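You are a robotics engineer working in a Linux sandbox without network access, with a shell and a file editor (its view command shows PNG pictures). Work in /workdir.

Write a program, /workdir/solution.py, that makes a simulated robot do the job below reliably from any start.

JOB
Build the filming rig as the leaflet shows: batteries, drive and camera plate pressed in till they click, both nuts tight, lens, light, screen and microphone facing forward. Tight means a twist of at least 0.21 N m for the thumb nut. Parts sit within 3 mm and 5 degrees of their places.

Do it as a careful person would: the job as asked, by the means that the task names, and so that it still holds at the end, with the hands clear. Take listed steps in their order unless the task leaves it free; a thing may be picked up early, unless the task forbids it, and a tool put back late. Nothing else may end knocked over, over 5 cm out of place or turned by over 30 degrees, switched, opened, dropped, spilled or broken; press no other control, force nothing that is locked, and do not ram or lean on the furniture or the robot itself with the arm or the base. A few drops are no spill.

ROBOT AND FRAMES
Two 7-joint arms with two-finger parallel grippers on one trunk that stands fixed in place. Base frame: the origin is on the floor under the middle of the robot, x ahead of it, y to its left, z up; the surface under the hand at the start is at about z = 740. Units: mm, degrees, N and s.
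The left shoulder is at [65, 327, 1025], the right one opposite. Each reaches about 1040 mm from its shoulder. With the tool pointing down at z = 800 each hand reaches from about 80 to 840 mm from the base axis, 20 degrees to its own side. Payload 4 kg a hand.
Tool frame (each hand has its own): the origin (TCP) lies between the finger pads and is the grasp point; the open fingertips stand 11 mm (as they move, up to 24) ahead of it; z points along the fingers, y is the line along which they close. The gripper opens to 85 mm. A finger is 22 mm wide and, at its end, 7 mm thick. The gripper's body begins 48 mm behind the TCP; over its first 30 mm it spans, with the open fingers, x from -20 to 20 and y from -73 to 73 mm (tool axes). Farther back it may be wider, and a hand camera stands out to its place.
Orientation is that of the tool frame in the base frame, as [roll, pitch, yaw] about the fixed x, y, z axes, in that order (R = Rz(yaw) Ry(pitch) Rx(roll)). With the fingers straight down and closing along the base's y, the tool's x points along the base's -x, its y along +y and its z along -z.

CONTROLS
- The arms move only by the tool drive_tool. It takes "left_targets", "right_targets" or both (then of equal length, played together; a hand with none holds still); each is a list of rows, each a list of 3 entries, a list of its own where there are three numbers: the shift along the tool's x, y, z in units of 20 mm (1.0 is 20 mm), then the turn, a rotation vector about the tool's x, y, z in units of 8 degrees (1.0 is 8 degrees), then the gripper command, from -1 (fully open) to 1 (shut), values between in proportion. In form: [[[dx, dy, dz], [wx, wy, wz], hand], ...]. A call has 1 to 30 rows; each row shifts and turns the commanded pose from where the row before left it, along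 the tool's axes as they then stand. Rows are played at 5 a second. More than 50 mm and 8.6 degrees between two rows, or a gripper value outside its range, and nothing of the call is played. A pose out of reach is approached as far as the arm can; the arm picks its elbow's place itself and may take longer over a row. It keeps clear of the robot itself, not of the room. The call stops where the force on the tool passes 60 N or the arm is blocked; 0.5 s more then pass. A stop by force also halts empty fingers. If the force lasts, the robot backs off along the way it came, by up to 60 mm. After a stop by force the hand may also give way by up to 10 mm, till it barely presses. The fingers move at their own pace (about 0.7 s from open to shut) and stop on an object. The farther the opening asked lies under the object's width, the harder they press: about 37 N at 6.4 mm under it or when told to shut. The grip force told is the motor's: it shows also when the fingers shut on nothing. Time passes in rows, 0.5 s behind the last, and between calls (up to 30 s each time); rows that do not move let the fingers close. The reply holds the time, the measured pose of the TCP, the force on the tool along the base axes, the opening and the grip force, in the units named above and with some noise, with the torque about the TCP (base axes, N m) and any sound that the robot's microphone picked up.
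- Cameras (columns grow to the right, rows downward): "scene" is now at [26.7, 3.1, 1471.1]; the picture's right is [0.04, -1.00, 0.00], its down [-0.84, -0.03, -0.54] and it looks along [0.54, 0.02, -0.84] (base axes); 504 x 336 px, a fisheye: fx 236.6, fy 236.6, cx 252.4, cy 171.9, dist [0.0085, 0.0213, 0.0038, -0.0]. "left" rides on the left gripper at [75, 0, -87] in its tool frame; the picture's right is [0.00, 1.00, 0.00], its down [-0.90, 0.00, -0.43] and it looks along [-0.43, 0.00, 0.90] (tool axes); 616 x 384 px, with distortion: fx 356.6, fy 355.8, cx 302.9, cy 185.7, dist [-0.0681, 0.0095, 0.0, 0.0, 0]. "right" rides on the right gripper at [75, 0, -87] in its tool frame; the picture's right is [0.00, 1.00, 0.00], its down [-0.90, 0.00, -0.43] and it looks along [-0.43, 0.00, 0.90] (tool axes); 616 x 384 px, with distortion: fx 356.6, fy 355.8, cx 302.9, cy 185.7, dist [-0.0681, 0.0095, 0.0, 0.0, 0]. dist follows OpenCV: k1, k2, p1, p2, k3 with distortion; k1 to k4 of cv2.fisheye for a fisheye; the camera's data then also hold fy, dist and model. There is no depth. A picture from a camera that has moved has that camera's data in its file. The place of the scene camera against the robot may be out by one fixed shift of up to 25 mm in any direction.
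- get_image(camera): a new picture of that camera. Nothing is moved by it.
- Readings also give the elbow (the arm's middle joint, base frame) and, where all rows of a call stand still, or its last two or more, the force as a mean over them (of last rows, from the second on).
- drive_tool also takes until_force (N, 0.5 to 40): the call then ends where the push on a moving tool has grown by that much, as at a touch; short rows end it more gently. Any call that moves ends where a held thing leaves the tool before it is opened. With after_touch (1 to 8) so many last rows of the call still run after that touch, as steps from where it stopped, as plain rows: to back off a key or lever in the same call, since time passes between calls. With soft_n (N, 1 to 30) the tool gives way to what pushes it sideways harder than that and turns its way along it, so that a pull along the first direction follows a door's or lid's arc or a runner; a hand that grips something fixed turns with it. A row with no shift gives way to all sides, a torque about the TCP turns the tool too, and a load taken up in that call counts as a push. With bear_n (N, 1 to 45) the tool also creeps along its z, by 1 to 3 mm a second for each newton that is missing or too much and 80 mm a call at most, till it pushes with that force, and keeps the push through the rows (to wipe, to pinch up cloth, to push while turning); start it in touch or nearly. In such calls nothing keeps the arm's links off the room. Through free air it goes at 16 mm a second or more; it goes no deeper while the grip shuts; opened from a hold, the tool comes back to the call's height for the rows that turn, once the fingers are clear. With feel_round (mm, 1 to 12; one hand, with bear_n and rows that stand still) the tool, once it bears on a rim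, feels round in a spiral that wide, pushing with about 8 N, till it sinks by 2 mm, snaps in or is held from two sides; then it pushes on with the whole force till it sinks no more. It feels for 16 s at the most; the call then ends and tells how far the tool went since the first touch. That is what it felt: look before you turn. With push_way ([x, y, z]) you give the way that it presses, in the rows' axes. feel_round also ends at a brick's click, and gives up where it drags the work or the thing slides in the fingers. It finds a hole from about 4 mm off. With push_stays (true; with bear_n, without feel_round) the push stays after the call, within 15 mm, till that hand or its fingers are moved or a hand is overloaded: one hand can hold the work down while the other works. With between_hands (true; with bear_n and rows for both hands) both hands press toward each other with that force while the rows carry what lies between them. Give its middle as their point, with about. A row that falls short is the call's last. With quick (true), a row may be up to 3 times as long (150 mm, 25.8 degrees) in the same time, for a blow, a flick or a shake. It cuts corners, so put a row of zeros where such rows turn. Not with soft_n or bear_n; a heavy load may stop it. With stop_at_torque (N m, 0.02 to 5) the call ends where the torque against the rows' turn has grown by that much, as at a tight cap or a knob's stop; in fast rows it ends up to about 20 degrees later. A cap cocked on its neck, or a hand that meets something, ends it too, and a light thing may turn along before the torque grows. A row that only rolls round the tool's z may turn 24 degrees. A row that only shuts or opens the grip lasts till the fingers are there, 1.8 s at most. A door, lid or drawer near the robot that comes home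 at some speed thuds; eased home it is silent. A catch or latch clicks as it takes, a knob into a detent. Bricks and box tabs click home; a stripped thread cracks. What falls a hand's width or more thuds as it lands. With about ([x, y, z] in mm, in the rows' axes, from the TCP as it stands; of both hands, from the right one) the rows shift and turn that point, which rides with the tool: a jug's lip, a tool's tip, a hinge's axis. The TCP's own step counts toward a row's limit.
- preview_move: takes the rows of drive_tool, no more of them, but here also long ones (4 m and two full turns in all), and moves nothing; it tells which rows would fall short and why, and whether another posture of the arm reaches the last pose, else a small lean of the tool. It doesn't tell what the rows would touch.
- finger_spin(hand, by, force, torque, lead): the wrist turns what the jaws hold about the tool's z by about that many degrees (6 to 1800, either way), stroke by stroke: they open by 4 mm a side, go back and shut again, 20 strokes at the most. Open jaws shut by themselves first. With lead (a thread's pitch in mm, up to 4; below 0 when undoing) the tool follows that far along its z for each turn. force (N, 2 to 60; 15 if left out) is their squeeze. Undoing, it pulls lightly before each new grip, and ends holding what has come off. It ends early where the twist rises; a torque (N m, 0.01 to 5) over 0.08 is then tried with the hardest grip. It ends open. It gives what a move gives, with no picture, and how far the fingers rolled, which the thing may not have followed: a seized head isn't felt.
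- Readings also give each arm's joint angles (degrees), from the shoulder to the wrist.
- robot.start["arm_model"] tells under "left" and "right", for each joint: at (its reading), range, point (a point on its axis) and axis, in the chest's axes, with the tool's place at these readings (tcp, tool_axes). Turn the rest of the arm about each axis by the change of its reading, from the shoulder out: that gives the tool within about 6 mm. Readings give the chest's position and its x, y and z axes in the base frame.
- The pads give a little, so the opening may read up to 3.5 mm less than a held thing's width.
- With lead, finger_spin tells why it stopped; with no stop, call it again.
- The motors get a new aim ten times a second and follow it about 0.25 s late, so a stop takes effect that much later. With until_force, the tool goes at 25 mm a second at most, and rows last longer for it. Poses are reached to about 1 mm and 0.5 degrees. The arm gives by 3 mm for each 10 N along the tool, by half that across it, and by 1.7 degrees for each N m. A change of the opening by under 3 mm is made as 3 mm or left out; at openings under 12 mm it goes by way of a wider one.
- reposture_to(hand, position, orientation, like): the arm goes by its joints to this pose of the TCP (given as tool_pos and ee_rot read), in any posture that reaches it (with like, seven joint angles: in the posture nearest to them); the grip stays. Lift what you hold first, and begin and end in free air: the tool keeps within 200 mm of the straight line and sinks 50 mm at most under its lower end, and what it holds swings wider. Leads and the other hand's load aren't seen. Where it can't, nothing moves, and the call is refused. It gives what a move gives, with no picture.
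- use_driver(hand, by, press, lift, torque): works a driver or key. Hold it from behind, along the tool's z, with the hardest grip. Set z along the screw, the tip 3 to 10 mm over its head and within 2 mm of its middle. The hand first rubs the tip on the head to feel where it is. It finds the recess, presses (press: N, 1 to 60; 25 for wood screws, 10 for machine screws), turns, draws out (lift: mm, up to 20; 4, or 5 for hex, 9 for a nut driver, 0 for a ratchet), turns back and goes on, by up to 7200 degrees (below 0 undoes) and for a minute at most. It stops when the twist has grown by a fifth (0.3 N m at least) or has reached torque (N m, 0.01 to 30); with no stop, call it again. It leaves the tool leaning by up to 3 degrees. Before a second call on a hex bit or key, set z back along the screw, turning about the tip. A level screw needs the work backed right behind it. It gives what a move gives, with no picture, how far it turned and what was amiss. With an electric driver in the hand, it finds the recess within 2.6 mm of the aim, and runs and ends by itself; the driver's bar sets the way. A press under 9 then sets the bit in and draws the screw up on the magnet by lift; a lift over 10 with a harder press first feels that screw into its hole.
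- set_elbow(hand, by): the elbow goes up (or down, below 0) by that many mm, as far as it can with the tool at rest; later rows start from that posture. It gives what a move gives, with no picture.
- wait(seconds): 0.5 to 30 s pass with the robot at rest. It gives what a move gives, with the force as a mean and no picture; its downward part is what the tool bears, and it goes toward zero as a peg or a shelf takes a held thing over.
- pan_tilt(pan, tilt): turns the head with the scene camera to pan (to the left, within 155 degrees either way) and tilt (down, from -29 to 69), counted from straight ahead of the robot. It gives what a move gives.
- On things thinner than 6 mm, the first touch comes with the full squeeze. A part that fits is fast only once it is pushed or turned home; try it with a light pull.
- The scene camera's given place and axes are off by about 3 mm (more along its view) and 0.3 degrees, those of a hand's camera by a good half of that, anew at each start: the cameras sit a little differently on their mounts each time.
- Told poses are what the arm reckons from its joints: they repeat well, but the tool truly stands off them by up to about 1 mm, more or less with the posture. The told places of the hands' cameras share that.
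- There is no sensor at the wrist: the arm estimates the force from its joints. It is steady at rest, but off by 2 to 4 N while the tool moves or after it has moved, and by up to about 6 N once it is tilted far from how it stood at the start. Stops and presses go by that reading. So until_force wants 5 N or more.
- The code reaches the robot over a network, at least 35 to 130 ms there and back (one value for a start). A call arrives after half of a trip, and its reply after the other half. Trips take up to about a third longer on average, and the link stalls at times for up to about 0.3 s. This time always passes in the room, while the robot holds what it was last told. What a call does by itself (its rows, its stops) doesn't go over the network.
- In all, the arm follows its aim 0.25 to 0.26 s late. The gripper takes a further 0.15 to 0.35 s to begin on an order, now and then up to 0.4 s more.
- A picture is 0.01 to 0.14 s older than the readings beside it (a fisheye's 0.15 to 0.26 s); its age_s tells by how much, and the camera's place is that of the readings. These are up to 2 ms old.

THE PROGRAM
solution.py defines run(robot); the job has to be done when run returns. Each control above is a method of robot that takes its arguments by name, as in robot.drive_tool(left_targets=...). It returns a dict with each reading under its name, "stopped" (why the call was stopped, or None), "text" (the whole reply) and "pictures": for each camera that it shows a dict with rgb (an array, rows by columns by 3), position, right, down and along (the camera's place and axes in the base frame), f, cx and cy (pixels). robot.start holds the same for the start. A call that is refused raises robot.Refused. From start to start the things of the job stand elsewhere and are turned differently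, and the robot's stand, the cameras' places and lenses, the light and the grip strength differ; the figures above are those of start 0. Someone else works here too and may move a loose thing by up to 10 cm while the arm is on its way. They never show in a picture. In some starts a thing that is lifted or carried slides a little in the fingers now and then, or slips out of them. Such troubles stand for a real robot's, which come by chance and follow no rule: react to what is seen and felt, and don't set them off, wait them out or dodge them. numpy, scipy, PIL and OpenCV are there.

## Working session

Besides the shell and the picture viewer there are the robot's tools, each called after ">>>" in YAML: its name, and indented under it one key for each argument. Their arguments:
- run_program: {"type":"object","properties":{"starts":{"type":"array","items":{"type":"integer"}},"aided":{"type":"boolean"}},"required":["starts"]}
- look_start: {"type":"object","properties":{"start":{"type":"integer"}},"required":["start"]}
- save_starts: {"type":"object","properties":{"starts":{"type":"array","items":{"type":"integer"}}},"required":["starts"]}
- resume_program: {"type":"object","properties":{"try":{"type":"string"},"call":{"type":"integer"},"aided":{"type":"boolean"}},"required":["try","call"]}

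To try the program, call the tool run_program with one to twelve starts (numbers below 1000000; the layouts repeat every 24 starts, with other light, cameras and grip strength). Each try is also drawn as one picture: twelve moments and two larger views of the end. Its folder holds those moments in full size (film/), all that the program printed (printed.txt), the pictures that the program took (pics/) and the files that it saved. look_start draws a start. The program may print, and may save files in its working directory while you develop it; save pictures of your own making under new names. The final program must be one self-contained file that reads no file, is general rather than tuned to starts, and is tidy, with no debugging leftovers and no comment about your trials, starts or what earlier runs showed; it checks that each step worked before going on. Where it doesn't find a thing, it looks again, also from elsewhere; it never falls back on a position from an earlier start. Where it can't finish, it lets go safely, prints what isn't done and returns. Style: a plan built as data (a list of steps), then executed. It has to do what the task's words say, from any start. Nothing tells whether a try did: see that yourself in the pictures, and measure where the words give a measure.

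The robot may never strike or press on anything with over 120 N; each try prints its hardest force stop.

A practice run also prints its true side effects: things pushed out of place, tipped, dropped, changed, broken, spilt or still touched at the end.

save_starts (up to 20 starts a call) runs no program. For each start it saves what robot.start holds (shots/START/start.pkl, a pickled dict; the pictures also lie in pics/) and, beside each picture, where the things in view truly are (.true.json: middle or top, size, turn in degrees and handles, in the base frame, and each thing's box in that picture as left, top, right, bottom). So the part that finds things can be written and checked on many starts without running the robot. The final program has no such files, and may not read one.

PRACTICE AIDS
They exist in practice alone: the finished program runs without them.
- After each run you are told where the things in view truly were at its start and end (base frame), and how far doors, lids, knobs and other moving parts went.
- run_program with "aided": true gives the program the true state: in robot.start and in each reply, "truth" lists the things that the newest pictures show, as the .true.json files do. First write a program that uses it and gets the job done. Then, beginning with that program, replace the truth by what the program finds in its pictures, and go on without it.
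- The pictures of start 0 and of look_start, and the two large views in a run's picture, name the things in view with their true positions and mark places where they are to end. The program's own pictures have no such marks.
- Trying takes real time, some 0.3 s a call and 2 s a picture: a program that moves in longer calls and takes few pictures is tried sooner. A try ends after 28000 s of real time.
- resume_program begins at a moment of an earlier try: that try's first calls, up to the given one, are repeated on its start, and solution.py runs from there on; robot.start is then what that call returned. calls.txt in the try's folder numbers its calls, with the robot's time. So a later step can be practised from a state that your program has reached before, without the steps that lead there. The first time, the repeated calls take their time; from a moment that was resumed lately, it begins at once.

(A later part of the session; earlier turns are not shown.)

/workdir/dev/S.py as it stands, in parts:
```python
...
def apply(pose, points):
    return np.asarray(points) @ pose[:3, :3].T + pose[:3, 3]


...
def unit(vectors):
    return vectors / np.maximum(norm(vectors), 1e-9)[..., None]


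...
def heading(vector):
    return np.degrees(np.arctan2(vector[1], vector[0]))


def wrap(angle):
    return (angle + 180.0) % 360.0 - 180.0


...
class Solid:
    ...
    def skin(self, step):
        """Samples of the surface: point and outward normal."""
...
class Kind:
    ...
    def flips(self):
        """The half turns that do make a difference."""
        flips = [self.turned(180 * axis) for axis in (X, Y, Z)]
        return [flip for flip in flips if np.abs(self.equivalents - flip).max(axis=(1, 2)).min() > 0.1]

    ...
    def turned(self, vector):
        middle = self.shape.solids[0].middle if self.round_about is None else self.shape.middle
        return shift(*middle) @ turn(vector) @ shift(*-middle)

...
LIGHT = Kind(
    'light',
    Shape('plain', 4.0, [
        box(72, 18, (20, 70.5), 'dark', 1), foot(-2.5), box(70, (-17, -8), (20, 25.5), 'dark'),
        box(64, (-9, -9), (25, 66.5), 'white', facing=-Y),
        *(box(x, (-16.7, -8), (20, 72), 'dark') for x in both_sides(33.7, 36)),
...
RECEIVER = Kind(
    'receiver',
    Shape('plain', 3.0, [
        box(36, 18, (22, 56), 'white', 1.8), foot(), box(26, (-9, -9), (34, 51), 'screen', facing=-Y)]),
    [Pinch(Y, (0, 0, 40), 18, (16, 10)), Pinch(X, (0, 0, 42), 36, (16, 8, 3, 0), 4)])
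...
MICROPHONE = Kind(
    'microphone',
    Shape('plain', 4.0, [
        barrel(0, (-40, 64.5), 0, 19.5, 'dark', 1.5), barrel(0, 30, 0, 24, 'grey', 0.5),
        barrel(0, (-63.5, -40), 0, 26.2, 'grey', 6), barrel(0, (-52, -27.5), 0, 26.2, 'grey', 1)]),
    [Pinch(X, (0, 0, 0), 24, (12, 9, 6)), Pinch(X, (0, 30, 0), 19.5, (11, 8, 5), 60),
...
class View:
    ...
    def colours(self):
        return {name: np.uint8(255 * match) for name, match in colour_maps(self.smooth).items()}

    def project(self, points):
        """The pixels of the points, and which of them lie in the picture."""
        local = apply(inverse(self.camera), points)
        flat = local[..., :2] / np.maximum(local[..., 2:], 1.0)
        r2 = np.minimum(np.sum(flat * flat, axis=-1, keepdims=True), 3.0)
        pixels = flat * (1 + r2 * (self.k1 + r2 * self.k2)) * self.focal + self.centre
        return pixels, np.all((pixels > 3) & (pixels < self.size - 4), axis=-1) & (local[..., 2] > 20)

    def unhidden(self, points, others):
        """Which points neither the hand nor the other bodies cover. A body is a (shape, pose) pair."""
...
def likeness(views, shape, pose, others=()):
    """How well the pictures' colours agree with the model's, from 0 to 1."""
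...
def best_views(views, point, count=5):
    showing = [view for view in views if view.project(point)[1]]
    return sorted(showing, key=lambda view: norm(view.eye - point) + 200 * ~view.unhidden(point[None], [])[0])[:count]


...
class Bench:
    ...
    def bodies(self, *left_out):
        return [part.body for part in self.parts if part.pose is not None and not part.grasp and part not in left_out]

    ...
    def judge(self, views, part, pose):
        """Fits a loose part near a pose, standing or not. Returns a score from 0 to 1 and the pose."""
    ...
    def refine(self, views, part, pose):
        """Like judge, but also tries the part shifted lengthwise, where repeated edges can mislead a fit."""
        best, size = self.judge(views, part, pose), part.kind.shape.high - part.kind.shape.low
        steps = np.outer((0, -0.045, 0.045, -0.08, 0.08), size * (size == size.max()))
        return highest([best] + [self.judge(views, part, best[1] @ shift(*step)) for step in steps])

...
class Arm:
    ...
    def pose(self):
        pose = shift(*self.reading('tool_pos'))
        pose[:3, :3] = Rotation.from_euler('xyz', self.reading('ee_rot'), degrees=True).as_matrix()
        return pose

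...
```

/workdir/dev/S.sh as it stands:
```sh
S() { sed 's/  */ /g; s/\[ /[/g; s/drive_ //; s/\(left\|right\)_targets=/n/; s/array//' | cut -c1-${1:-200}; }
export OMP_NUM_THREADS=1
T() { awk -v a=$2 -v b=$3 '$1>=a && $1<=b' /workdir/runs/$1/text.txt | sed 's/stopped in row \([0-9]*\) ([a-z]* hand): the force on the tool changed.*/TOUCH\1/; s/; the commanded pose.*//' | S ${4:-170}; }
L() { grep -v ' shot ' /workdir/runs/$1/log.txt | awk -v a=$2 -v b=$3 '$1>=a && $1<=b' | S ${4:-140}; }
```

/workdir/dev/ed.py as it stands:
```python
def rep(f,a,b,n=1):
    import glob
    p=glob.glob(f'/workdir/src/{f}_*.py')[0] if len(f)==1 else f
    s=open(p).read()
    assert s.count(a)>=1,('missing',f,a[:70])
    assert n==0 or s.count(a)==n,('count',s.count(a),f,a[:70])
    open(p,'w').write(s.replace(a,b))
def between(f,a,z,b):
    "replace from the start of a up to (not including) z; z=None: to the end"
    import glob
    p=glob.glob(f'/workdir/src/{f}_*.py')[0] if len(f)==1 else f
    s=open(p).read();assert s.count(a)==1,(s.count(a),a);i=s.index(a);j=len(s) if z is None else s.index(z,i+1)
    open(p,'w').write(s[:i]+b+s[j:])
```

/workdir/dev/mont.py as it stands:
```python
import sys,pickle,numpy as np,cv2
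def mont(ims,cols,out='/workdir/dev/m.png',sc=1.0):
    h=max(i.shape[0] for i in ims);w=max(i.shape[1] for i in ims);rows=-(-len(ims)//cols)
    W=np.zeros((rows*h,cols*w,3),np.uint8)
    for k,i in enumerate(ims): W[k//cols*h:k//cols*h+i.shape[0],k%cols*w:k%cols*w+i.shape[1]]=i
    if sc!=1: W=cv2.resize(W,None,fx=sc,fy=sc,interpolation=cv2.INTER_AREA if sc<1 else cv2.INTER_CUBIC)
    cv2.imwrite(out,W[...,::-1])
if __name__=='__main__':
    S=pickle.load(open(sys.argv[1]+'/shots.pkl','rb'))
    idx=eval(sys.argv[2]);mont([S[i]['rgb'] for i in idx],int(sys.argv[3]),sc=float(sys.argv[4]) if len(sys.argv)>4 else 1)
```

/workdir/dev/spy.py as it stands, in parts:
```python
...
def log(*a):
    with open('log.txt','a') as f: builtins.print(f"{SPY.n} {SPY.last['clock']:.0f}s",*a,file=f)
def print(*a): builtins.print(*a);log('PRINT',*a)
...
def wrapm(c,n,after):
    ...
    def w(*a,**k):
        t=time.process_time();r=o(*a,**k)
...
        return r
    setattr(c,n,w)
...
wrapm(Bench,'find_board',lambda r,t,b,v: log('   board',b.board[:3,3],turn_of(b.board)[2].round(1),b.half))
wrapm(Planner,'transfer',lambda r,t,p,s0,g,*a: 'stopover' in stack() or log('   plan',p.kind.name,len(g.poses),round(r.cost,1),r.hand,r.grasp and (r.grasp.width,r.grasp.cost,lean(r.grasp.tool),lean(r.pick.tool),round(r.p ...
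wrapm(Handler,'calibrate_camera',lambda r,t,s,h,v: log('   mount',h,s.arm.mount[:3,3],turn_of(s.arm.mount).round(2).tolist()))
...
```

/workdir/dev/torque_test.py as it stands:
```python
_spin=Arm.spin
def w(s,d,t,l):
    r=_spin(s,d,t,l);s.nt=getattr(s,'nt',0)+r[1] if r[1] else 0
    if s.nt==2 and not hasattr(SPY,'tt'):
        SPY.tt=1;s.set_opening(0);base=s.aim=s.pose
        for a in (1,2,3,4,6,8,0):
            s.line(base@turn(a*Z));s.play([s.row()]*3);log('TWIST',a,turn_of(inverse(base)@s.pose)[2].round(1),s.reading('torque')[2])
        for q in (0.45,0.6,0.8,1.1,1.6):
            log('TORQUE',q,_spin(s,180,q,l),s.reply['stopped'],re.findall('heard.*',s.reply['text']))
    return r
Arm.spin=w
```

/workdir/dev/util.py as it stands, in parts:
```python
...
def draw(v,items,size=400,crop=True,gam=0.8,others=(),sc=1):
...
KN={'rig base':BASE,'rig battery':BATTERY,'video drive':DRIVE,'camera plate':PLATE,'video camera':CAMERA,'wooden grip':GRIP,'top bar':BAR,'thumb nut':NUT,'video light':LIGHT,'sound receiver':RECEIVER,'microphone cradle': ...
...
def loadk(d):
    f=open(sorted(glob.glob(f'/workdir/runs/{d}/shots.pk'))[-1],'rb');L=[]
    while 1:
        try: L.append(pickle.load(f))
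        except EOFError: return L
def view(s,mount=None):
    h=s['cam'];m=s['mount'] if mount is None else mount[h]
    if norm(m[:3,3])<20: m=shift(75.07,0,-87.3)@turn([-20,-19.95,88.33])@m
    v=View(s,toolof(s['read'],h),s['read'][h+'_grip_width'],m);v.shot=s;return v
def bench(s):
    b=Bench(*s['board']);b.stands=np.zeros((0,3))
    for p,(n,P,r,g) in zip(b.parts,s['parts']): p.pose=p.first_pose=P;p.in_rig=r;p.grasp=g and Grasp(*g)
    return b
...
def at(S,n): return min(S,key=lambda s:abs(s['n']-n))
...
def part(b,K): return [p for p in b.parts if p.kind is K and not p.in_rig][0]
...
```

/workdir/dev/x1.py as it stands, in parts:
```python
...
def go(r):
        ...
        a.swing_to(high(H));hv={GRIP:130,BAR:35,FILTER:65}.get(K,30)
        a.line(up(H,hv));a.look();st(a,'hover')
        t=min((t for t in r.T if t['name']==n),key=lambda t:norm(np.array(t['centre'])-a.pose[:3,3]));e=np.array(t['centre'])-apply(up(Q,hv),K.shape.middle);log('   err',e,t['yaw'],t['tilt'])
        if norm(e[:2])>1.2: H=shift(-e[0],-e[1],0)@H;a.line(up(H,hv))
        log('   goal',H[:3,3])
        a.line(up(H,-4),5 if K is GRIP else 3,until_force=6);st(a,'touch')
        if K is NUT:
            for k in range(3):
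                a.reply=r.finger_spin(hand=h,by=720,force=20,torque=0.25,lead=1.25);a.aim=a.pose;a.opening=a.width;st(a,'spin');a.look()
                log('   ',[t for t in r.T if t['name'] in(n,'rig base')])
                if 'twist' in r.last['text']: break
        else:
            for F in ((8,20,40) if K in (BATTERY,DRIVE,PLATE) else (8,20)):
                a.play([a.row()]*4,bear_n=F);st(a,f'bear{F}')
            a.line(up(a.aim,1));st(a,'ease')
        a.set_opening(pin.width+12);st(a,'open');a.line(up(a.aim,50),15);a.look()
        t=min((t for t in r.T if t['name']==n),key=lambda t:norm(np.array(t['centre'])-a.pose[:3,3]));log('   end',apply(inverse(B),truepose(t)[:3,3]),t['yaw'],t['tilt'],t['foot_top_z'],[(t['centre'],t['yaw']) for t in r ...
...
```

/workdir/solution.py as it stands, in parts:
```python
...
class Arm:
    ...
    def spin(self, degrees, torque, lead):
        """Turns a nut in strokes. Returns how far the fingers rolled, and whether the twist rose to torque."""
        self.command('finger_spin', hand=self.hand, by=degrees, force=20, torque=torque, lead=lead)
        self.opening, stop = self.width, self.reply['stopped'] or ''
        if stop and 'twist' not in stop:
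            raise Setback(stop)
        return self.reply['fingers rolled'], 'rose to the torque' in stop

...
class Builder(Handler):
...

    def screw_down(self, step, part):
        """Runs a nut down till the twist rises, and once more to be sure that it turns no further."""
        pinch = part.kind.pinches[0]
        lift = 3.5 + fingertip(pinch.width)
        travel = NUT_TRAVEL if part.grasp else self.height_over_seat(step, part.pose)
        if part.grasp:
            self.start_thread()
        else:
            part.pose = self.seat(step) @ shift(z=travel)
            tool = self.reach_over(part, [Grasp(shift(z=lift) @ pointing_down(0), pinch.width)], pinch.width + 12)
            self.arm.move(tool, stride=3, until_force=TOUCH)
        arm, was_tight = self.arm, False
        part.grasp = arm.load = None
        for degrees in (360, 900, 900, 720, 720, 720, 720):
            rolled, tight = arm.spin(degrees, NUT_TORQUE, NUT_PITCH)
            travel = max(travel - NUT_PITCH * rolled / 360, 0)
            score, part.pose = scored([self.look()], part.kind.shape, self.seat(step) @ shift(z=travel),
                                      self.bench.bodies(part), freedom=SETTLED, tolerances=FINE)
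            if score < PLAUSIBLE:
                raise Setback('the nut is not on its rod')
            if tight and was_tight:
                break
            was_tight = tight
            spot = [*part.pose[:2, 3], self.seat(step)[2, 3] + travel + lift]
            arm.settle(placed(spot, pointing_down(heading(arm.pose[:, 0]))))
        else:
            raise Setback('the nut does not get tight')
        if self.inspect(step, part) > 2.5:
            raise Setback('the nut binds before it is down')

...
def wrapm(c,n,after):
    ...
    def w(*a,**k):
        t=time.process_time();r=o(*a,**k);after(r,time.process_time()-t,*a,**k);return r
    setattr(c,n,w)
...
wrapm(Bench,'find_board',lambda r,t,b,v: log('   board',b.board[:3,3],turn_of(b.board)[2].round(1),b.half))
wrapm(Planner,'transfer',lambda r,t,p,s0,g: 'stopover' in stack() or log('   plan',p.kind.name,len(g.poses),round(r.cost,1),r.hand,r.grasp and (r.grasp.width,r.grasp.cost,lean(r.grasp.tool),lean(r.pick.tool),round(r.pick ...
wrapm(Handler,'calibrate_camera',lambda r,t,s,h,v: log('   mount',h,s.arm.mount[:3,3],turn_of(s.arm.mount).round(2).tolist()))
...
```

>>> run_program:
  starts: [53,54,56,60,63,64]
  aided: true

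```text
start 53: the program ran to its end; ended at 1056 s after 500 calls; force stops 0; side effects: none; picture: runs/014_start53/film.png
truly, at the start (base frame, mm): rig base middle [522.0, -39.0, 814.0], turned -97.0 degrees; wooden grip middle [767.0, 135.0, 798.0], turned -103.0 degrees; wooden grip middle [784.0, -263.0, 798.0], turned 100.0 degrees; video camera middle [578.0, 279.0, 784.0], turned 84.0 degrees; top bar middle [661.0, -540.0, 757.0], turned 6.0 degrees; video light middle [737.0, -410.0, 784.0], turned 23.0 degrees; warm filter middle [685.0, 300.0, 779.0], turned 0.0 degrees; sound receiver middle [700.0, 121.0, 776.0], turned 120.0 degrees; microphone cradle middle [568.0, -459.0, 770.0], turned 163.0 degrees; microphone middle [477.0, -270.0, 761.0], turned 43.0 degrees; rig battery middle [779.0, -36.0, 761.0], turned 34.0 degrees; thumb nut middle [497.0, 301.0, 755.0], turned 140.0 degrees; rig battery middle [764.0, -118.0, 761.0], turned 78.0 degrees; thumb nut middle [641.0, -319.0, 755.0], turned 165.0 degrees; video drive middle [735.0, -180.0, 778.0], turned 0.0 degrees; camera plate middle [476.0, 166.0, 758.0], turned -19.0 degrees
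truly, at the end (base frame, mm): rig base middle [522.0, -39.0, 814.0], turned -97.0 degrees; wooden grip middle [515.0, 73.0, 814.0], turned 149.0 degrees; wooden grip middle [488.0, -145.0, 814.0], turned -112.0 degrees; video camera middle [485.0, -34.0, 814.0], turned -97.0 degrees; top bar middle [502.0, -36.0, 874.0], turned 83.0 degrees; video light middle [622.0, -319.0, 775.0], turned 47.0 degrees; warm filter middle [685.0, 300.0, 779.0], turned 0.0 degrees; sound receiver middle [700.0, 121.0, 776.0], turned 120.0 degrees; microphone cradle middle [568.0, -459.0, 770.0], turned 163.0 degrees; microphone middle [477.0, -270.0, 761.0], turned 43.0 degrees; rig battery middle [779.0, -36.0, 761.0], turned 34.0 degrees; thumb nut middle [516.0, 73.0, 879.0], turned -152.0 degrees; rig battery middle [579.0, 50.0, 777.0], turned 83.0 degrees; video drive middle [561.0, -129.0, 794.0], turned -97.0 degrees
CRASH TypeError('<lambda>() takes 5 positional arguments but 6 were given')

start 54: the program ran to its end; ended at 557 s after 283 calls; force stops 0; side effects: none; picture: runs/014_start54/film.png
truly, at the start (base frame, mm): rig base middle [435.0, -40.0, 814.0], turned -90.0 degrees; wooden grip middle [630.0, 249.0, 798.0], turned -45.0 degrees; wooden grip middle [573.0, -235.0, 798.0], turned -160.0 degrees; video camera middle [353.0, 373.0, 784.0], turned 162.0 degrees; top bar middle [478.0, -459.0, 764.0], turned 0.0 degrees; video light middle [601.0, -287.0, 784.0], turned -178.0 degrees; warm filter middle [535.0, 350.0, 779.0], turned 0.0 degrees; sound receiver middle [491.0, 265.0, 776.0], turned -5.0 degrees; microphone cradle middle [468.0, -224.0, 770.0], turned 30.0 degrees; microphone middle [446.0, -340.0, 766.0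], turned -90.0 degrees; rig battery middle [591.0, 140.0, 761.0], turned 67.0 degrees; thumb nut middle [300.0, 165.0, 753.0], turned 60.0 degrees; rig battery middle [599.0, -43.0, 761.0], turned 75.0 degrees; thumb nut middle [299.0, -231.0, 753.0], turned -180.0 degrees; video drive middle [585.0, -130.0, 778.0], turned 0.0 degrees; camera plate middle [456.0, 142.0, 758.0], turned 65.0 degrees
truly, at the end (base frame, mm): rig base middle [434.0, -39.0, 814.0], turned -90.0 degrees; wooden grip middle [630.0, 249.0, 798.0], turned -45.0 degrees; wooden grip middle [573.0, -235.0, 798.0], turned -160.0 degrees; video camera middle [354.0, 373.0, 784.0], turned 162.0 degrees; top bar middle [478.0, -459.0, 764.0], turned 0.0 degrees; video light middle [601.0, -287.0, 784.0], turned -178.0 degrees; warm filter middle [535.0, 350.0, 779.0], turned 0.0 degrees; sound receiver middle [491.0, 265.0, 776.0], turned -5.0 degrees; microphone cradle middle [468.0, -224.0, 770.0], turned 30.0 degrees; microphone middle [446.0, -340.0, 766.0], turned -90.0 degrees; rig battery middle [480.0, 56.0, 777.0], turned 91.0 degrees; thumb nut middle [300.0, 165.0, 753.0], turned 60.0 degrees; rig battery middle [599.0, -43.0, 761.0], turned 75.0 degrees; thumb nut middle [298.0, -231.0, 753.0], turned -180.0 degrees; video drive middle [485.0, -124.0, 794.0], turned -90.0 degrees; camera plate middle [429.0, 166.0, 758.0], turned -31.0 degrees
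CRASH TypeError('<lambda>() takes 5 positional arguments but 6 were given')

start 56: the program ran to its end; ended at 543 s after 270 calls; force stops 0; side effects: none; picture: runs/014_start56/film.png
truly, at the start (base frame, mm): rig base middle [535.0, -37.0, 814.0], turned -91.0 degrees; wooden grip middle [644.0, 293.0, 798.0], turned -55.0 degrees; wooden grip middle [623.0, -405.0, 798.0], turned 179.0 degrees; video camera middle [495.0, 399.0, 784.0], turned -163.0 degrees; top bar middle [608.0, -452.0, 766.0], turned -176.0 degrees; video light middle [664.0, -257.0, 784.0], turned 117.0 degrees; warm filter middle [639.0, 352.0, 779.0], turned -1.0 degrees; sound receiver middle [708.0, -83.0, 776.0], turned -54.0 degrees; microphone cradle middle [574.0, -280.0, 770.0], turned -58.0 degrees; microphone middle [542.0, -337.0, 766.0], turned -91.0 degrees; rig battery middle [578.0, 177.0, 761.0], turned -57.0 degrees; thumb nut middle [410.0, 260.0, 755.0], turned -117.0 degrees; rig battery middle [650.0, -186.0, 761.0], turned 173.0 degrees; thumb nut middle [395.0, -185.0, 752.0], turned -12.0 degrees; video drive middle [684.0, -128.0, 778.0], turned -1.0 degrees; camera plate middle [507.0, 146.0, 758.0], turned -2.0 degrees
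truly, at the end (base frame, mm): rig base middle [535.0, -37.0, 814.0], turned -91.0 degrees; wooden grip middle [645.0, 293.0, 798.0], turned -55.0 degrees; wooden grip middle [623.0, -405.0, 798.0], turned 179.0 degrees; video camera middle [495.0, 399.0, 784.0], turned -163.0 degrees; top bar middle [608.0, -452.0, 766.0], turned -177.0 degrees; video light middle [664.0, -257.0, 784.0], turned 117.0 degrees; warm filter middle [639.0, 352.0, 779.0], turned -1.0 degrees; sound receiver middle [708.0, -84.0, 776.0], turned -54.0 degrees; microphone cradle middle [574.0, -280.0, 770.0], turned -58.0 degrees; microphone middle [542.0, -337.0, 766.0], turned -91.0 degrees; rig battery middle [582.0, 58.0, 777.0], turned 89.0 degrees; thumb nut middle [410.0, 260.0, 755.0], turned -117.0 degrees; rig battery middle [650.0, -186.0, 761.0], turned 173.0 degrees; thumb nut middle [395.0, -185.0, 752.0], turned -12.0 degrees; video drive middle [584.0, -122.0, 794.0], turned -91.0 degrees; camera plate middle [518.0, 118.0, 758.0], turned 0.0 degrees
CRASH TypeError('<lambda>() takes 5 positional arguments but 6 were given')

start 60: the program ran to its end; ended at 1405 s after 729 calls; force stops 0; side effects: none; picture: runs/014_start60/film.png
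truly, at the start (base frame, mm): rig base middle [551.0, -64.0, 814.0], turned -92.0 degrees; wooden grip middle [719.0, 243.0, 798.0], turned -36.0 degrees; wooden grip middle [675.0, -395.0, 798.0], turned 85.0 degrees; video camera middle [462.0, 350.0, 784.0], turned -143.0 degrees; top bar middle [557.0, -537.0, 755.0], turned -179.0 degrees; video light middle [716.0, -304.0, 784.0], turned -124.0 degrees; warm filter middle [635.0, 306.0, 779.0], turned 1.0 degrees; sound receiver middle [588.0, 152.0, 776.0], turned -66.0 degrees; microphone cradle middle [412.0, -206.0, 770.0], turned -20.0 degrees; microphone middle [513.0, -383.0, 761.0], turned -171.0 degrees; rig battery middle [719.0, 29.0, 761.0], turned -38.0 degrees; thumb nut middle [423.0, -124.0, 755.0], turned 10.0 degrees; rig battery middle [726.0, 115.0, 761.0], turned 27.0 degrees; thumb nut middle [449.0, -369.0, 755.0], turned 92.0 degrees; video drive middle [690.0, -173.0, 778.0], turned 1.0 degrees; camera plate middle [414.0, 138.0, 758.0], turned 113.0 degrees
truly, at the end (base frame, mm): rig base middle [551.0, -64.0, 814.0], turned -93.0 degrees; wooden grip middle [536.0, 47.0, 814.0], turned 172.0 degrees; wooden grip middle [527.0, -173.0, 814.0], turned -92.0 degrees; video camera middle [514.0, -61.0, 814.0], turned -93.0 degrees; top bar middle [531.0, -62.0, 874.0], turned -93.0 degrees; video light middle [533.0, -3.0, 908.0], turned -93.0 degrees; warm filter middle [612.0, 252.0, 749.0], turned 0.0 degrees; sound receiver middle [531.0, -63.0, 900.0], turned -93.0 degrees; microphone cradle middle [528.0, -122.0, 894.0], turned 87.0 degrees; microphone middle [514.0, -383.0, 761.0], turned -171.0 degrees; rig battery middle [719.0, 29.0, 761.0], turned -38.0 degrees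; thumb nut middle [536.0, 47.0, 879.0], turned 41.0 degrees; rig battery middle [602.0, 29.0, 777.0], turned 88.0 degrees; thumb nut middle [449.0, -369.0, 755.0], turned 92.0 degrees
CRASH TypeError('<lambda>() takes 5 positional arguments but 6 were given')

start 63: the program ran to its end; ended at 968 s after 478 calls; force stops 0; side effects: none; picture: runs/014_start63/film.png
truly, at the start (base frame, mm): rig base middle [554.0, -73.0, 814.0], turned 92.0 degrees; wooden grip middle [752.0, 159.0, 798.0], turned 95.0 degrees; wooden grip middle [792.0, -317.0, 798.0], turned -164.0 degrees; video camera middle [528.0, 216.0, 784.0], turned 11.0 degrees; top bar middle [635.0, -483.0, 766.0], turned 1.0 degrees; video light middle [716.0, -359.0, 784.0], turned -64.0 degrees; warm filter middle [688.0, 292.0, 779.0], turned 1.0 degrees; sound receiver middle [790.0, 107.0, 776.0], turned 24.0 degrees; microphone cradle middle [472.0, -410.0, 770.0], turned 45.0 degrees; microphone middle [605.0, -398.0, 766.0], turned -89.0 degrees; rig battery middle [767.0, 250.0, 761.0], turned 48.0 degrees; thumb nut middle [487.0, 306.0, 755.0], turned 121.0 degrees; rig battery middle [672.0, -2.0, 761.0], turned 60.0 degrees; thumb nut middle [465.0, -339.0, 755.0], turned 59.0 degrees; video drive middle [743.0, -187.0, 778.0], turned 1.0 degrees; camera plate middle [461.0, 113.0, 758.0], turned 112.0 degrees
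truly, at the end (base frame, mm): rig base middle [554.0, -73.0, 814.0], turned 91.0 degrees; wooden grip middle [572.0, 38.0, 814.0], turned 51.0 degrees; wooden grip middle [577.0, -182.0, 814.0], turned -43.0 degrees; video camera middle [593.0, -71.0, 814.0], turned 92.0 degrees; top bar middle [575.0, -73.0, 874.0], turned 91.0 degrees; video light middle [577.0, -133.0, 908.0], turned 91.0 degrees; warm filter middle [689.0, 292.0, 779.0], turned 1.0 degrees; sound receiver middle [790.0, 107.0, 776.0], turned 24.0 degrees; microphone cradle middle [472.0, -410.0, 770.0], turned 45.0 degrees; microphone middle [605.0, -399.0, 766.0], turned -89.0 degrees; rig battery middle [767.0, 250.0, 761.0], turned 48.0 degrees; thumb nut middle [487.0, 305.0, 755.0], turned 121.0 degrees; rig battery middle [510.0, -169.0, 777.0], turned -89.0 degrees; thumb nut middle [577.0, -182.0, 879.0], turned -151.0 degrees; video drive middle [502.0, 11.0, 794.0], turned 92.0 degrees
CRASH TypeError('<lambda>() takes 5 positional arguments but 6 were given')

start 64: the program ran to its end; ended at 547 s after 283 calls; force stops 0; side effects: none; picture: runs/014_start64/film.png
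truly, at the start (base frame, mm): rig base middle [535.0, -90.0, 814.0], turned -90.0 degrees; wooden grip middle [649.0, 180.0, 798.0], turned 140.0 degrees; wooden grip middle [742.0, -437.0, 798.0], turned -118.0 degrees; video camera middle [485.0, 259.0, 784.0], turned 36.0 degrees; top bar middle [602.0, -535.0, 758.0], turned -57.0 degrees; video light middle [635.0, -280.0, 784.0], turned 75.0 degrees; warm filter middle [635.0, 300.0, 779.0], turned 0.0 degrees; sound receiver middle [595.0, 157.0, 776.0], turned -179.0 degrees; microphone cradle middle [448.0, -465.0, 770.0], turned 120.0 degrees; microphone middle [546.0, -390.0, 766.0], turned -90.0 degrees; rig battery middle [723.0, -130.0, 761.0], turned -20.0 degrees; thumb nut middle [406.0, -28.0, 755.0], turned -104.0 degrees; rig battery middle [708.0, 61.0, 761.0], turned 62.0 degrees; thumb nut middle [398.0, -376.0, 752.0], turned 30.0 degrees; video drive middle [685.0, -180.0, 778.0], turned 0.0 degrees; camera plate middle [530.0, 101.0, 758.0], turned -179.0 degrees
truly, at the end (base frame, mm): rig base middle [535.0, -90.0, 814.0], turned -90.0 degrees; wooden grip middle [649.0, 180.0, 798.0], turned 140.0 degrees; wooden grip middle [742.0, -437.0, 798.0], turned -118.0 degrees; video camera middle [485.0, 259.0, 784.0], turned 36.0 degrees; top bar middle [602.0, -535.0, 758.0], turned -57.0 degrees; video light middle [635.0, -280.0, 784.0], turned 75.0 degrees; warm filter middle [635.0, 300.0, 779.0], turned 0.0 degrees; sound receiver middle [595.0, 157.0, 776.0], turned -179.0 degrees; microphone cradle middle [448.0, -465.0, 770.0], turned 120.0 degrees; microphone middle [546.0, -390.0, 766.0], turned -90.0 degrees; rig battery middle [723.0, -130.0, 761.0], turned -20.0 degrees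; thumb nut middle [406.0, -28.0, 755.0], turned -104.0 degrees; rig battery middle [581.0, 5.0, 777.0], turned 90.0 degrees; thumb nut middle [398.0, -376.0, 752.0], turned 30.0 degrees; video drive middle [655.0, -140.0, 773.0], turned -5.0 degrees; camera plate middle [530.0, 101.0, 758.0], turned -179.0 degrees
CRASH TypeError('<lambda>() takes 5 positional arguments but 6 were given')
```

```bash
cd /workdir/dev && source S.sh; python3 - <<'E'
from ed import *
rep('spy.py',"r=o(*a,**k);after(r,time.process_time()-t,*a,**k);return r","r=o(*a,**k)\n        try: after(r,time.process_time()-t,*a,**k)\n        except Exception as e: log('SPYERR',n,repr(e))\n        return r")
rep('spy.py',"lambda r,t,p,s0,g:","lambda r,t,p,s0,g,*a:")
E
grep -h 'TWIST\|TORQUE' ../runs/014_*/log.txt | sed 's/the twist at the wrist//' | S 100; grep -h 'DROP\|PRINT\|seek' ../runs/014_*/log.txt | awk '$1>66' | grep -v 'seek base\|dropped\|seek wooden' | S 130
```

```text
115 248s DROP drive
163 313s seek drive 0.49 (([735.1, -179.4, 777.3]), 0) err [0.1 -0.4 -0.7] yaw 0.4 tilt 0.0/0 2s
448 963s DROP light
495 1027s seek thumb nut 0.12 (([642.1, -325.6, 759.4]), 89) err [1.1 -6.6 4.4] yaw 0.0 tilt 88.9/0 1s
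495 1027s seek thumb nut 0.12 (([642.1, -325.6, 759.4]), 89) err [1.1 -6.6 4.4] yaw 0.0 tilt 88.9/0 2s
495 1027s seek light 0.38 (([621.1, -318.4, 772.2]), 106) err [-0.9 0.6 -2.8] yaw -0.1 tilt 106.2/109 7s
135 310s DROP drive
182 387s seek drive 0.68 (([496.1, -75.1, 794.4]), 0) err [0.1 0.9 0.4] yaw 0.3 tilt 0.0/0 2s
231 465s DROP camera plate
278 526s seek camera plate 0.57 (([428. , 166.1, 760.4]), 156) err [-1. 0.1 2.4] yaw -0.1 tilt 156.2/159 2s
121 276s DROP drive
169 344s seek drive 0.38 (([682.7, -126.6, 777.4]), 0) err [0.7 1.4 -0.6] yaw 0.6 tilt 0.0/0 2s
169 344s seek receiver 0.27 (([708.8, -83.5, 778.3]), 0) err [0.8 0.5 2.3] yaw 0.5 tilt 0.0/0 7s
169 344s seek receiver 0.27 (([708.8, -83.5, 778.3]), 0) err [0.8 0.5 2.3] yaw 0.5 tilt 0.0/0 24s
218 445s DROP camera plate
265 506s seek camera plate 0.69 (([518.3, 117. , 758. ]), 0) err [0.3 -1. 0. ] yaw -0.2 tilt 0.0/0 3s
265 506s seek thumb nut 0.34 (([410.8, 259.5, 754.5]), 0) err [0.8 -0.5 -0.5] yaw 0.0 tilt 0.0/0 1s
265 506s seek thumb nut 0.34 (([410.8, 259.5, 754.5]), 0) err [0.8 -0.5 -0.5] yaw 0.0 tilt 0.0/0 2s
265 506s seek receiver 0.3 (([708.4, -82.8, 775.8]), 0) err [0.4 1.2 -0.2] yaw -179.9 tilt 0.0/0 7s
265 506s seek receiver 0.3 (([708.4, -82.8, 775.8]), 0) err [0.4 1.2 -0.2] yaw -179.9 tilt 0.0/0 25s
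128 291s DROP drive
176 362s seek drive 0.43 (([689.4, -172. , 777.5]), 0) err [0.4 1. -0.5] yaw -0.1 tilt 0.0/0 3s
176 362s seek receiver 0.35 (([589.2, 152.4, 775.8]), 0) err [0.2 0.4 -0.2] yaw 0.6 tilt 0.0/0 7s
176 362s seek receiver 0.35 (([589.2, 152.4, 775.8]), 0) err [0.2 0.4 -0.2] yaw 0.6 tilt 0.0/0 23s
227 466s DROP camera plate
275 526s seek camera plate 0.64 (([414.9, 139.1, 758. ]), 0) err [-0.1 1.1 0. ] yaw -0.3 tilt 0.0/0 3s
547 1116s DROP receiver
595 1180s seek receiver 0.36 (([589.2, 151.9, 775.8]), 0) err [0.2 0.9 -0.2] yaw -0.8 tilt 0.0/0 7s
677 1323s DROP filter
724 1386s seek filter 0.49 (([612.5, 252.3, 750.4]), 89) err [0.5 0.3 1.4] yaw 0.5 tilt 89.0/90 1s
116 246s DROP drive
163 309s seek drive 0.68 (([663.4, -155.3, 777.6]), 0) err [0.4 -0.3 -0.4] yaw 0.4 tilt 0.0/0 3s
163 309s seek receiver 0.53 (([790.3, 107.7, 775.8]), 0) err [0.3 0.7 -0.2] yaw -0.3 tilt 0.0/0 6s
81 205s DROP battery
129 275s seek battery 0.61 (([709. , 60.6, 760.5]), 0) err [1. -0.4 -0.5] yaw -0.4 tilt 0.0/0 4s
138 306s PRINT press in the left battery: the battery is not where it was
182 365s seek battery 0.6 (([670.4, 16.6, 760.6]), 0) err [0.4 -0.4 -0.4] yaw 0.2 tilt 0.0/0 5s
231 452s DROP drive
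278 522s seek drive 0.52 (([655. , -139.9, 772.5]), 90) err [-0. 0.1 -0.5] yaw -34.1 tilt 89.7/90 2s
```

```bash
cd /workdir/dev && source S.sh; grep -c TWIST ../solution.py; cat build.py; grep 'screw_down' ../runs/014_start60/text.txt | grep -v 'look\|settle' | sed 's/screw_down//; s/\[[-0-9 ]*\] \(the\|fing\|[0-9]*$\)/\1/; s/force=20//; s/lead=1.25//' | S 200; L 014_start63 470 480 | tail -5; L 014_start56 264 266 | grep plan;  L 014_start54 100 230 | grep 'plan\|lower\|press\|STEP'
```

```text
1
import glob,sys
src=''.join(open(f).read() for f in sorted(glob.glob('/workdir/src/*.py')))
open('/workdir/dev/S.py','w').write(src)
if len(sys.argv)>1:
    extra=''.join('\n\n'+open(f).read() for f in sys.argv[1:] if f!='final')
    open('/workdir/solution.py','w').write(src+extra)
473 847.5 >start_thread r n30 stop_at_torque=0.5 [536.2 48.8 902.4] [-179.8 0.6 -91.9] F [-1.3 2.4 2.5] w 27.9 Tz 0.07 [58 52 46 62 -36 78 -108] 30
474 848.7 >start_thread r n3 stop_at_torque=0.5 [537.2 48.6 902.2] [-179.8 0.7 -115. ] F [-1.8 1.7 1.9] w 27.9 Tz 0.11 [59 53 51 63 -39 79 -129] 5
475 850.0 >start_thread r n4 [537.1 48.5 902.2] [-179.8 0.9 -115. ] F [0.9 1.8 -11.4] w 27.9 Tz 0.13 [59 53 51 63 -39 78 -129] 5
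476 850.8 >start_thread r n1 [537.2 48.5 902.2] [-179.9 0.9 -114.9] F [-3.2 -0.3 -6.7] w 27.9 Tz 0.14 [59 53 50 63 -39 78 -129] 3
477 882.9 >spin r finger by=360 torque=0.32 [536.2 47.1 901.2] [-179.1 1.2 -115. ] F [-0.3 -0.3 0.6] w 42.0 Tz 0.0 [54 48 34 64 -26 72 -137] fingers rolled: 360.0 82
481 944.2 >spin r finger by=900 torque=0.32 [536.5 47.5 903.6] [-179.9 0.2 -145.1] F [0.3 1. -0.4] w 42.0 Tz 0.19 [53 49 35 62 -26 75 -167] fingers rolled: 750.0 141
487 1026.3 >spin r finger by=900 torque=0.32 [536.6 47.2 901.8] [-179.9 0. 1.1] F [-0.6 -0.2 -0.1] w 42.0 Tz 0.06 the twist at the wrist rose to the torque asked for fingers rolled: 800.0 171
491 1040.2 >spin r finger by=720 torque=0.32 [536.1 47.5 899.7] [-179.9 0.1 -5.8] F [-0.6 0.8 -0.3] w 42.0 Tz 0.16 the twist at the wrist rose to the torque asked for fingers rolled: 1.0 25
494 1042.2 >inspect r n3 [536.4 47.2 959.1] [-179.9 0.1 -5.8] F [1. -0.3 -1.3] w 42.0 Tz 0.17 [39 45 2 54 -1 80 -43] 1
495 1043.7 >inspect>set_opening r n2 [536.4 47.2 959.8] [-179.9 0.1 -5.8] F [0.5 0.1 -1.1] w 45.3 Tz 0.17 [39 45 2 54 -1 80 -43] 1
473 955s fit let_rest>inspect light 0.6 [0.1 -1.2 0.7] [-0.8 0.1 0. ] err [1.3 -0.1 0.7] yaw 0.6 tilt 0.8/0
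473 955s STEP stand the receiver in its shoe
473 955s plan receiver 6 inf None None 0.9s
477 968s Traceback (most recent call last):
477 968s END 1452 cpu 129
265 506s plan camera plate 6 128.2 left (np.float64(50.0), 70, 15, 15, 16, np.float64(66.0)) 0.8s
109 266s lower True 0.0 [0.2 -0.3 3.9]
119 275s STEP press in the drive
119 275s plan drive 6 22.0 left (12, 0.0, 0, 0, 10, 28) 0.4s
138 316s PRINT press in the drive: dropped
182 387s plan drive 6 11.6 right (12, 0.0, 0, 0, 1, 28) 0.1s
206 432s lower True 0.0 [0.2 -0.2 1.6]
216 442s STEP press in the camera plate
216 442s plan camera plate 6 41.1 left (38, 0.0, 0, 0, 7, 54) 0.4s
```

```bash
cd /workdir/dev && source S.sh; sed -i "s/not hasattr(SPY,'tt')/'tt' not in SPY.__dict__/" torque_test.py; cat > t.py <<'E'
from util import *
S=loadk('014_start56')
V=[view(s) for s in S if 220<s['n']<=265 and 'survey' in s['where']]
b=bench(at(S,225));p=part(b,RECEIVER);vs=best_views(V,p.pose[:3,3]+40*Z)
for P in (p.pose,p.pose@RECEIVER.flips[2]):
    sc,Q=b.judge(V,p,P);print(round(sc,2),[round(likeness([v],RECEIVER.shape,Q),2) for v in vs],round(likeness(vs,RECEIVER.shape,Q),2))
mont([draw(v,[p.body],240,gam=1) for v in vs]+[draw(type('V',(View,),{})  and (lambda w:(setattr(w,'rgb',np.dstack([v.colours['white'],v.colours['screen'],v.colours['plain']])),w)[1])(copy.copy(v)),[p.body],240,gam=1) for v in vs],5,'m.png')
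E
python3 t.py
```

```text
0.27 [np.float64(1.0), np.float64(0.86), np.float64(0.71), np.float64(0.68), np.float64(0.39)] 0.61
0.3 [np.float64(1.0), np.float64(0.87), np.float64(0.6), np.float64(0.64), np.float64(0.54)] 0.66
```

View /workdir/dev/m.png

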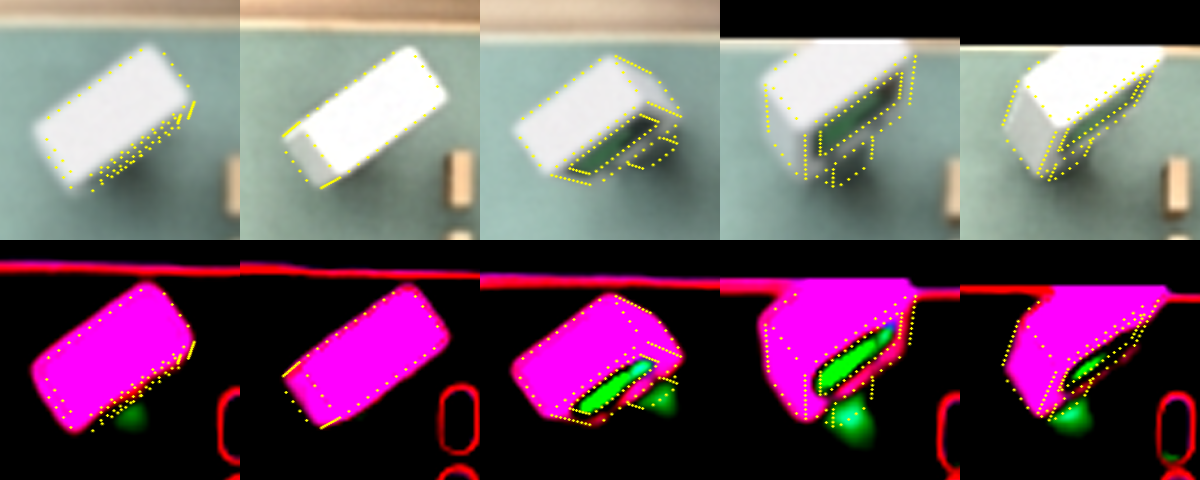

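```bash
cd /workdir/dev && source S.sh; cat > face.py <<'E'
from util import *
import os
def shade(views,kind,pose,others):
    sh=kind.shape;mark=(sh.skin_colours!=sh.solids[0].colour)&(sh.skin_colours!='metal');out=[]
    inner=mark&np.all(np.abs(sh.skin-sh.skin[mark].mean(0))<=0.38*np.ptp(sh.skin[mark],axis=0)+.5,axis=1)
    for v in views:
        w=apply(pose,sh.skin+.4*sh.skin_normals);px,seen=v.project(w);c=np.sum(unit(v.eye-w)@pose[:3,:3]*sh.skin_normals,axis=1);seen&=c>0.2
        seen[seen]=v.unhidden(w[seen],[(sh,pose),*others])
        f=lambda m:np.log(v.smooth[px[m,1].round().astype(int),px[m,0].round().astype(int),0]+8)
        if (seen&inner).sum()>3 and (seen&~mark).sum()>3: out.append((round(float(np.median(f(seen&inner))-np.median(f(seen&(sh.skin_colours==sh.solids[0].colour)))),1),round(float(c[inner].mean()),1)))
    return out
for d in sorted(glob.glob('/workdir/runs/'+sys.argv[1])):
    if not os.path.exists(d+'/shots.pk'): continue
    S=loadk(os.path.basename(d))[:22]
    if len(S)<21: continue
    M={s['cam']:s['mount'] for s in loadk(os.path.basename(d))};V=[view(s,M) for s in S[:20]];b=bench(S[20])
    for K in (RECEIVER,LIGHT):
        p=part(b,K);t=[t for s in S for t in s['truth'] if KN.get(t['name']) is K][0]
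        if p.pose is None or t['tilt']>10: continue
        ok=abs(wrap(heading(p.pose[:,0])-t['yaw']))<90;P=p.pose if ok else p.pose@K.turned(180*Z);vs=best_views(V,P[:3,3]+40*Z,20)
        f,k=[shade(vs,K,Q,b.bodies(p)) for Q in (P,P@K.turned(180*Z))];r=lambda a:(len(a),min(x[0] for x in a),max(x[0] for x in a)) if a else None
        print(d[-11:],K.name[:3],'' if ok else 'WRONG','front',r(f),'back',r(k),end=' | ')
    p=part(b,MICROPHONE);print('mic',[round(float(b.refine(V,p,Q)[0]),2) for Q in (p.pose,p.pose@MICROPHONE.turned(180*Z))])
E
python3 face.py '01[134]*' | S 170
```

```text
011_start49 rec front (1, -0.8, -0.8) back (4, -0.4, -0.0) | 011_start49 lig front None back (6, -0.7, -0.4) | mic [0.64, 0.32]
011_start50 rec front (6, -1.4, -0.8) back (3, -0.1, 0.2) | 011_start50 lig front (2, 0.9, 1.1) back (1, -0.9, -0.9) | mic [0.56, 0.31]
011_start52 rec front None back (1, -0.2, -0.2) | 011_start52 lig front (2, 0.7, 1.0) back (1, -0.5, -0.5) | mic [0.57, 0.25]
011_start57 rec front (7, -1.5, -0.5) back (1, 0.0, 0.0) | 011_start57 lig front (5, 0.6, 1.5) back (1, -0.6, -0.6) | mic [0.5, 0.28]
011_start62 rec WRONG front None back None | 011_start62 lig front (2, 0.7, 1.3) back (1, -0.7, -0.7) | mic [0.53, 0.28]
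011_start70 rec front (3, -1.1, -0.8) back (2, -0.1, 0.1) | 011_start70 lig front (2, 1.2, 1.4) back (2, -1.5, -1.1) | mic [0.48, 0.26]
013_start49 rec front (2, -0.8, -0.7) back (4, -0.2, -0.1) | 013_start49 lig front None back (6, -0.7, -0.4) | mic [0.63, 0.32]
013_start51 rec front (1, -0.7, -0.7) back (4, -0.3, 0.1) | 013_start51 lig front None back None | mic [0.53, 0.26]
013_start57 rec front (6, -1.2, -0.5) back (1, 0.0, 0.0) | 013_start57 lig front (5, 0.9, 1.5) back (1, -0.5, -0.5) | mic [0.5, 0.27]
013_start59 rec front (2, -1.4, -0.8) back (2, -0.2, -0.1) | 013_start59 lig front (3, 0.9, 1.1) back (1, -0.8, -0.8) | mic [0.49, 0.25]
013_start61 rec front None back (2, -0.1, -0.0) | 013_start61 lig front (1, 0.8, 0.8) back (6, -0.7, -0.3) | mic [0.5, 0.23]
013_start70 rec front (3, -1.1, -0.7) back (3, -0.1, 0.1) | 013_start70 lig front (2, 1.2, 1.3) back (2, -1.6, -1.2) | mic [0.49, 0.26]
014_start53 rec front (1, -0.8, -0.8) back (5, -0.3, -0.0) | 014_start53 lig front (1, 0.6, 0.6) back (1, -0.6, -0.6) | mic [0.54, 0.24]
014_start54 rec front (2, -1.2, -1.1) back (3, 0.1, 0.2) | 014_start54 lig front (3, 1.0, 1.7) back (2, -1.1, -0.9) | mic [0.47, 0.24]
014_start56 rec front (3, -1.7, -1.0) back (1, 0.0, 0.0) | 014_start56 lig front (1, 1.4, 1.4) back (4, -0.9, -0.6) | mic [0.41, 0.21]
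014_start60 rec front (5, -1.4, -0.6) back (2, 0.0, 0.0) | 014_start60 lig front (1, 1.0, 1.0) back (1, -0.6, -0.6) | mic [0.59, 0.29]
014_start63 rec WRONG front (2, -0.5, -0.4) back None | 014_start63 lig front (3, 0.7, 1.3) back (1, -0.2, -0.2) | mic [0.5, 0.25]
014_start64 rec front (1, -0.9, -0.9) back (5, -0.1, 0.2) | 014_start64 lig front (1, 1.3, 1.3) back (7, -1.3, -0.3) | mic [0.51, 0.27]
```

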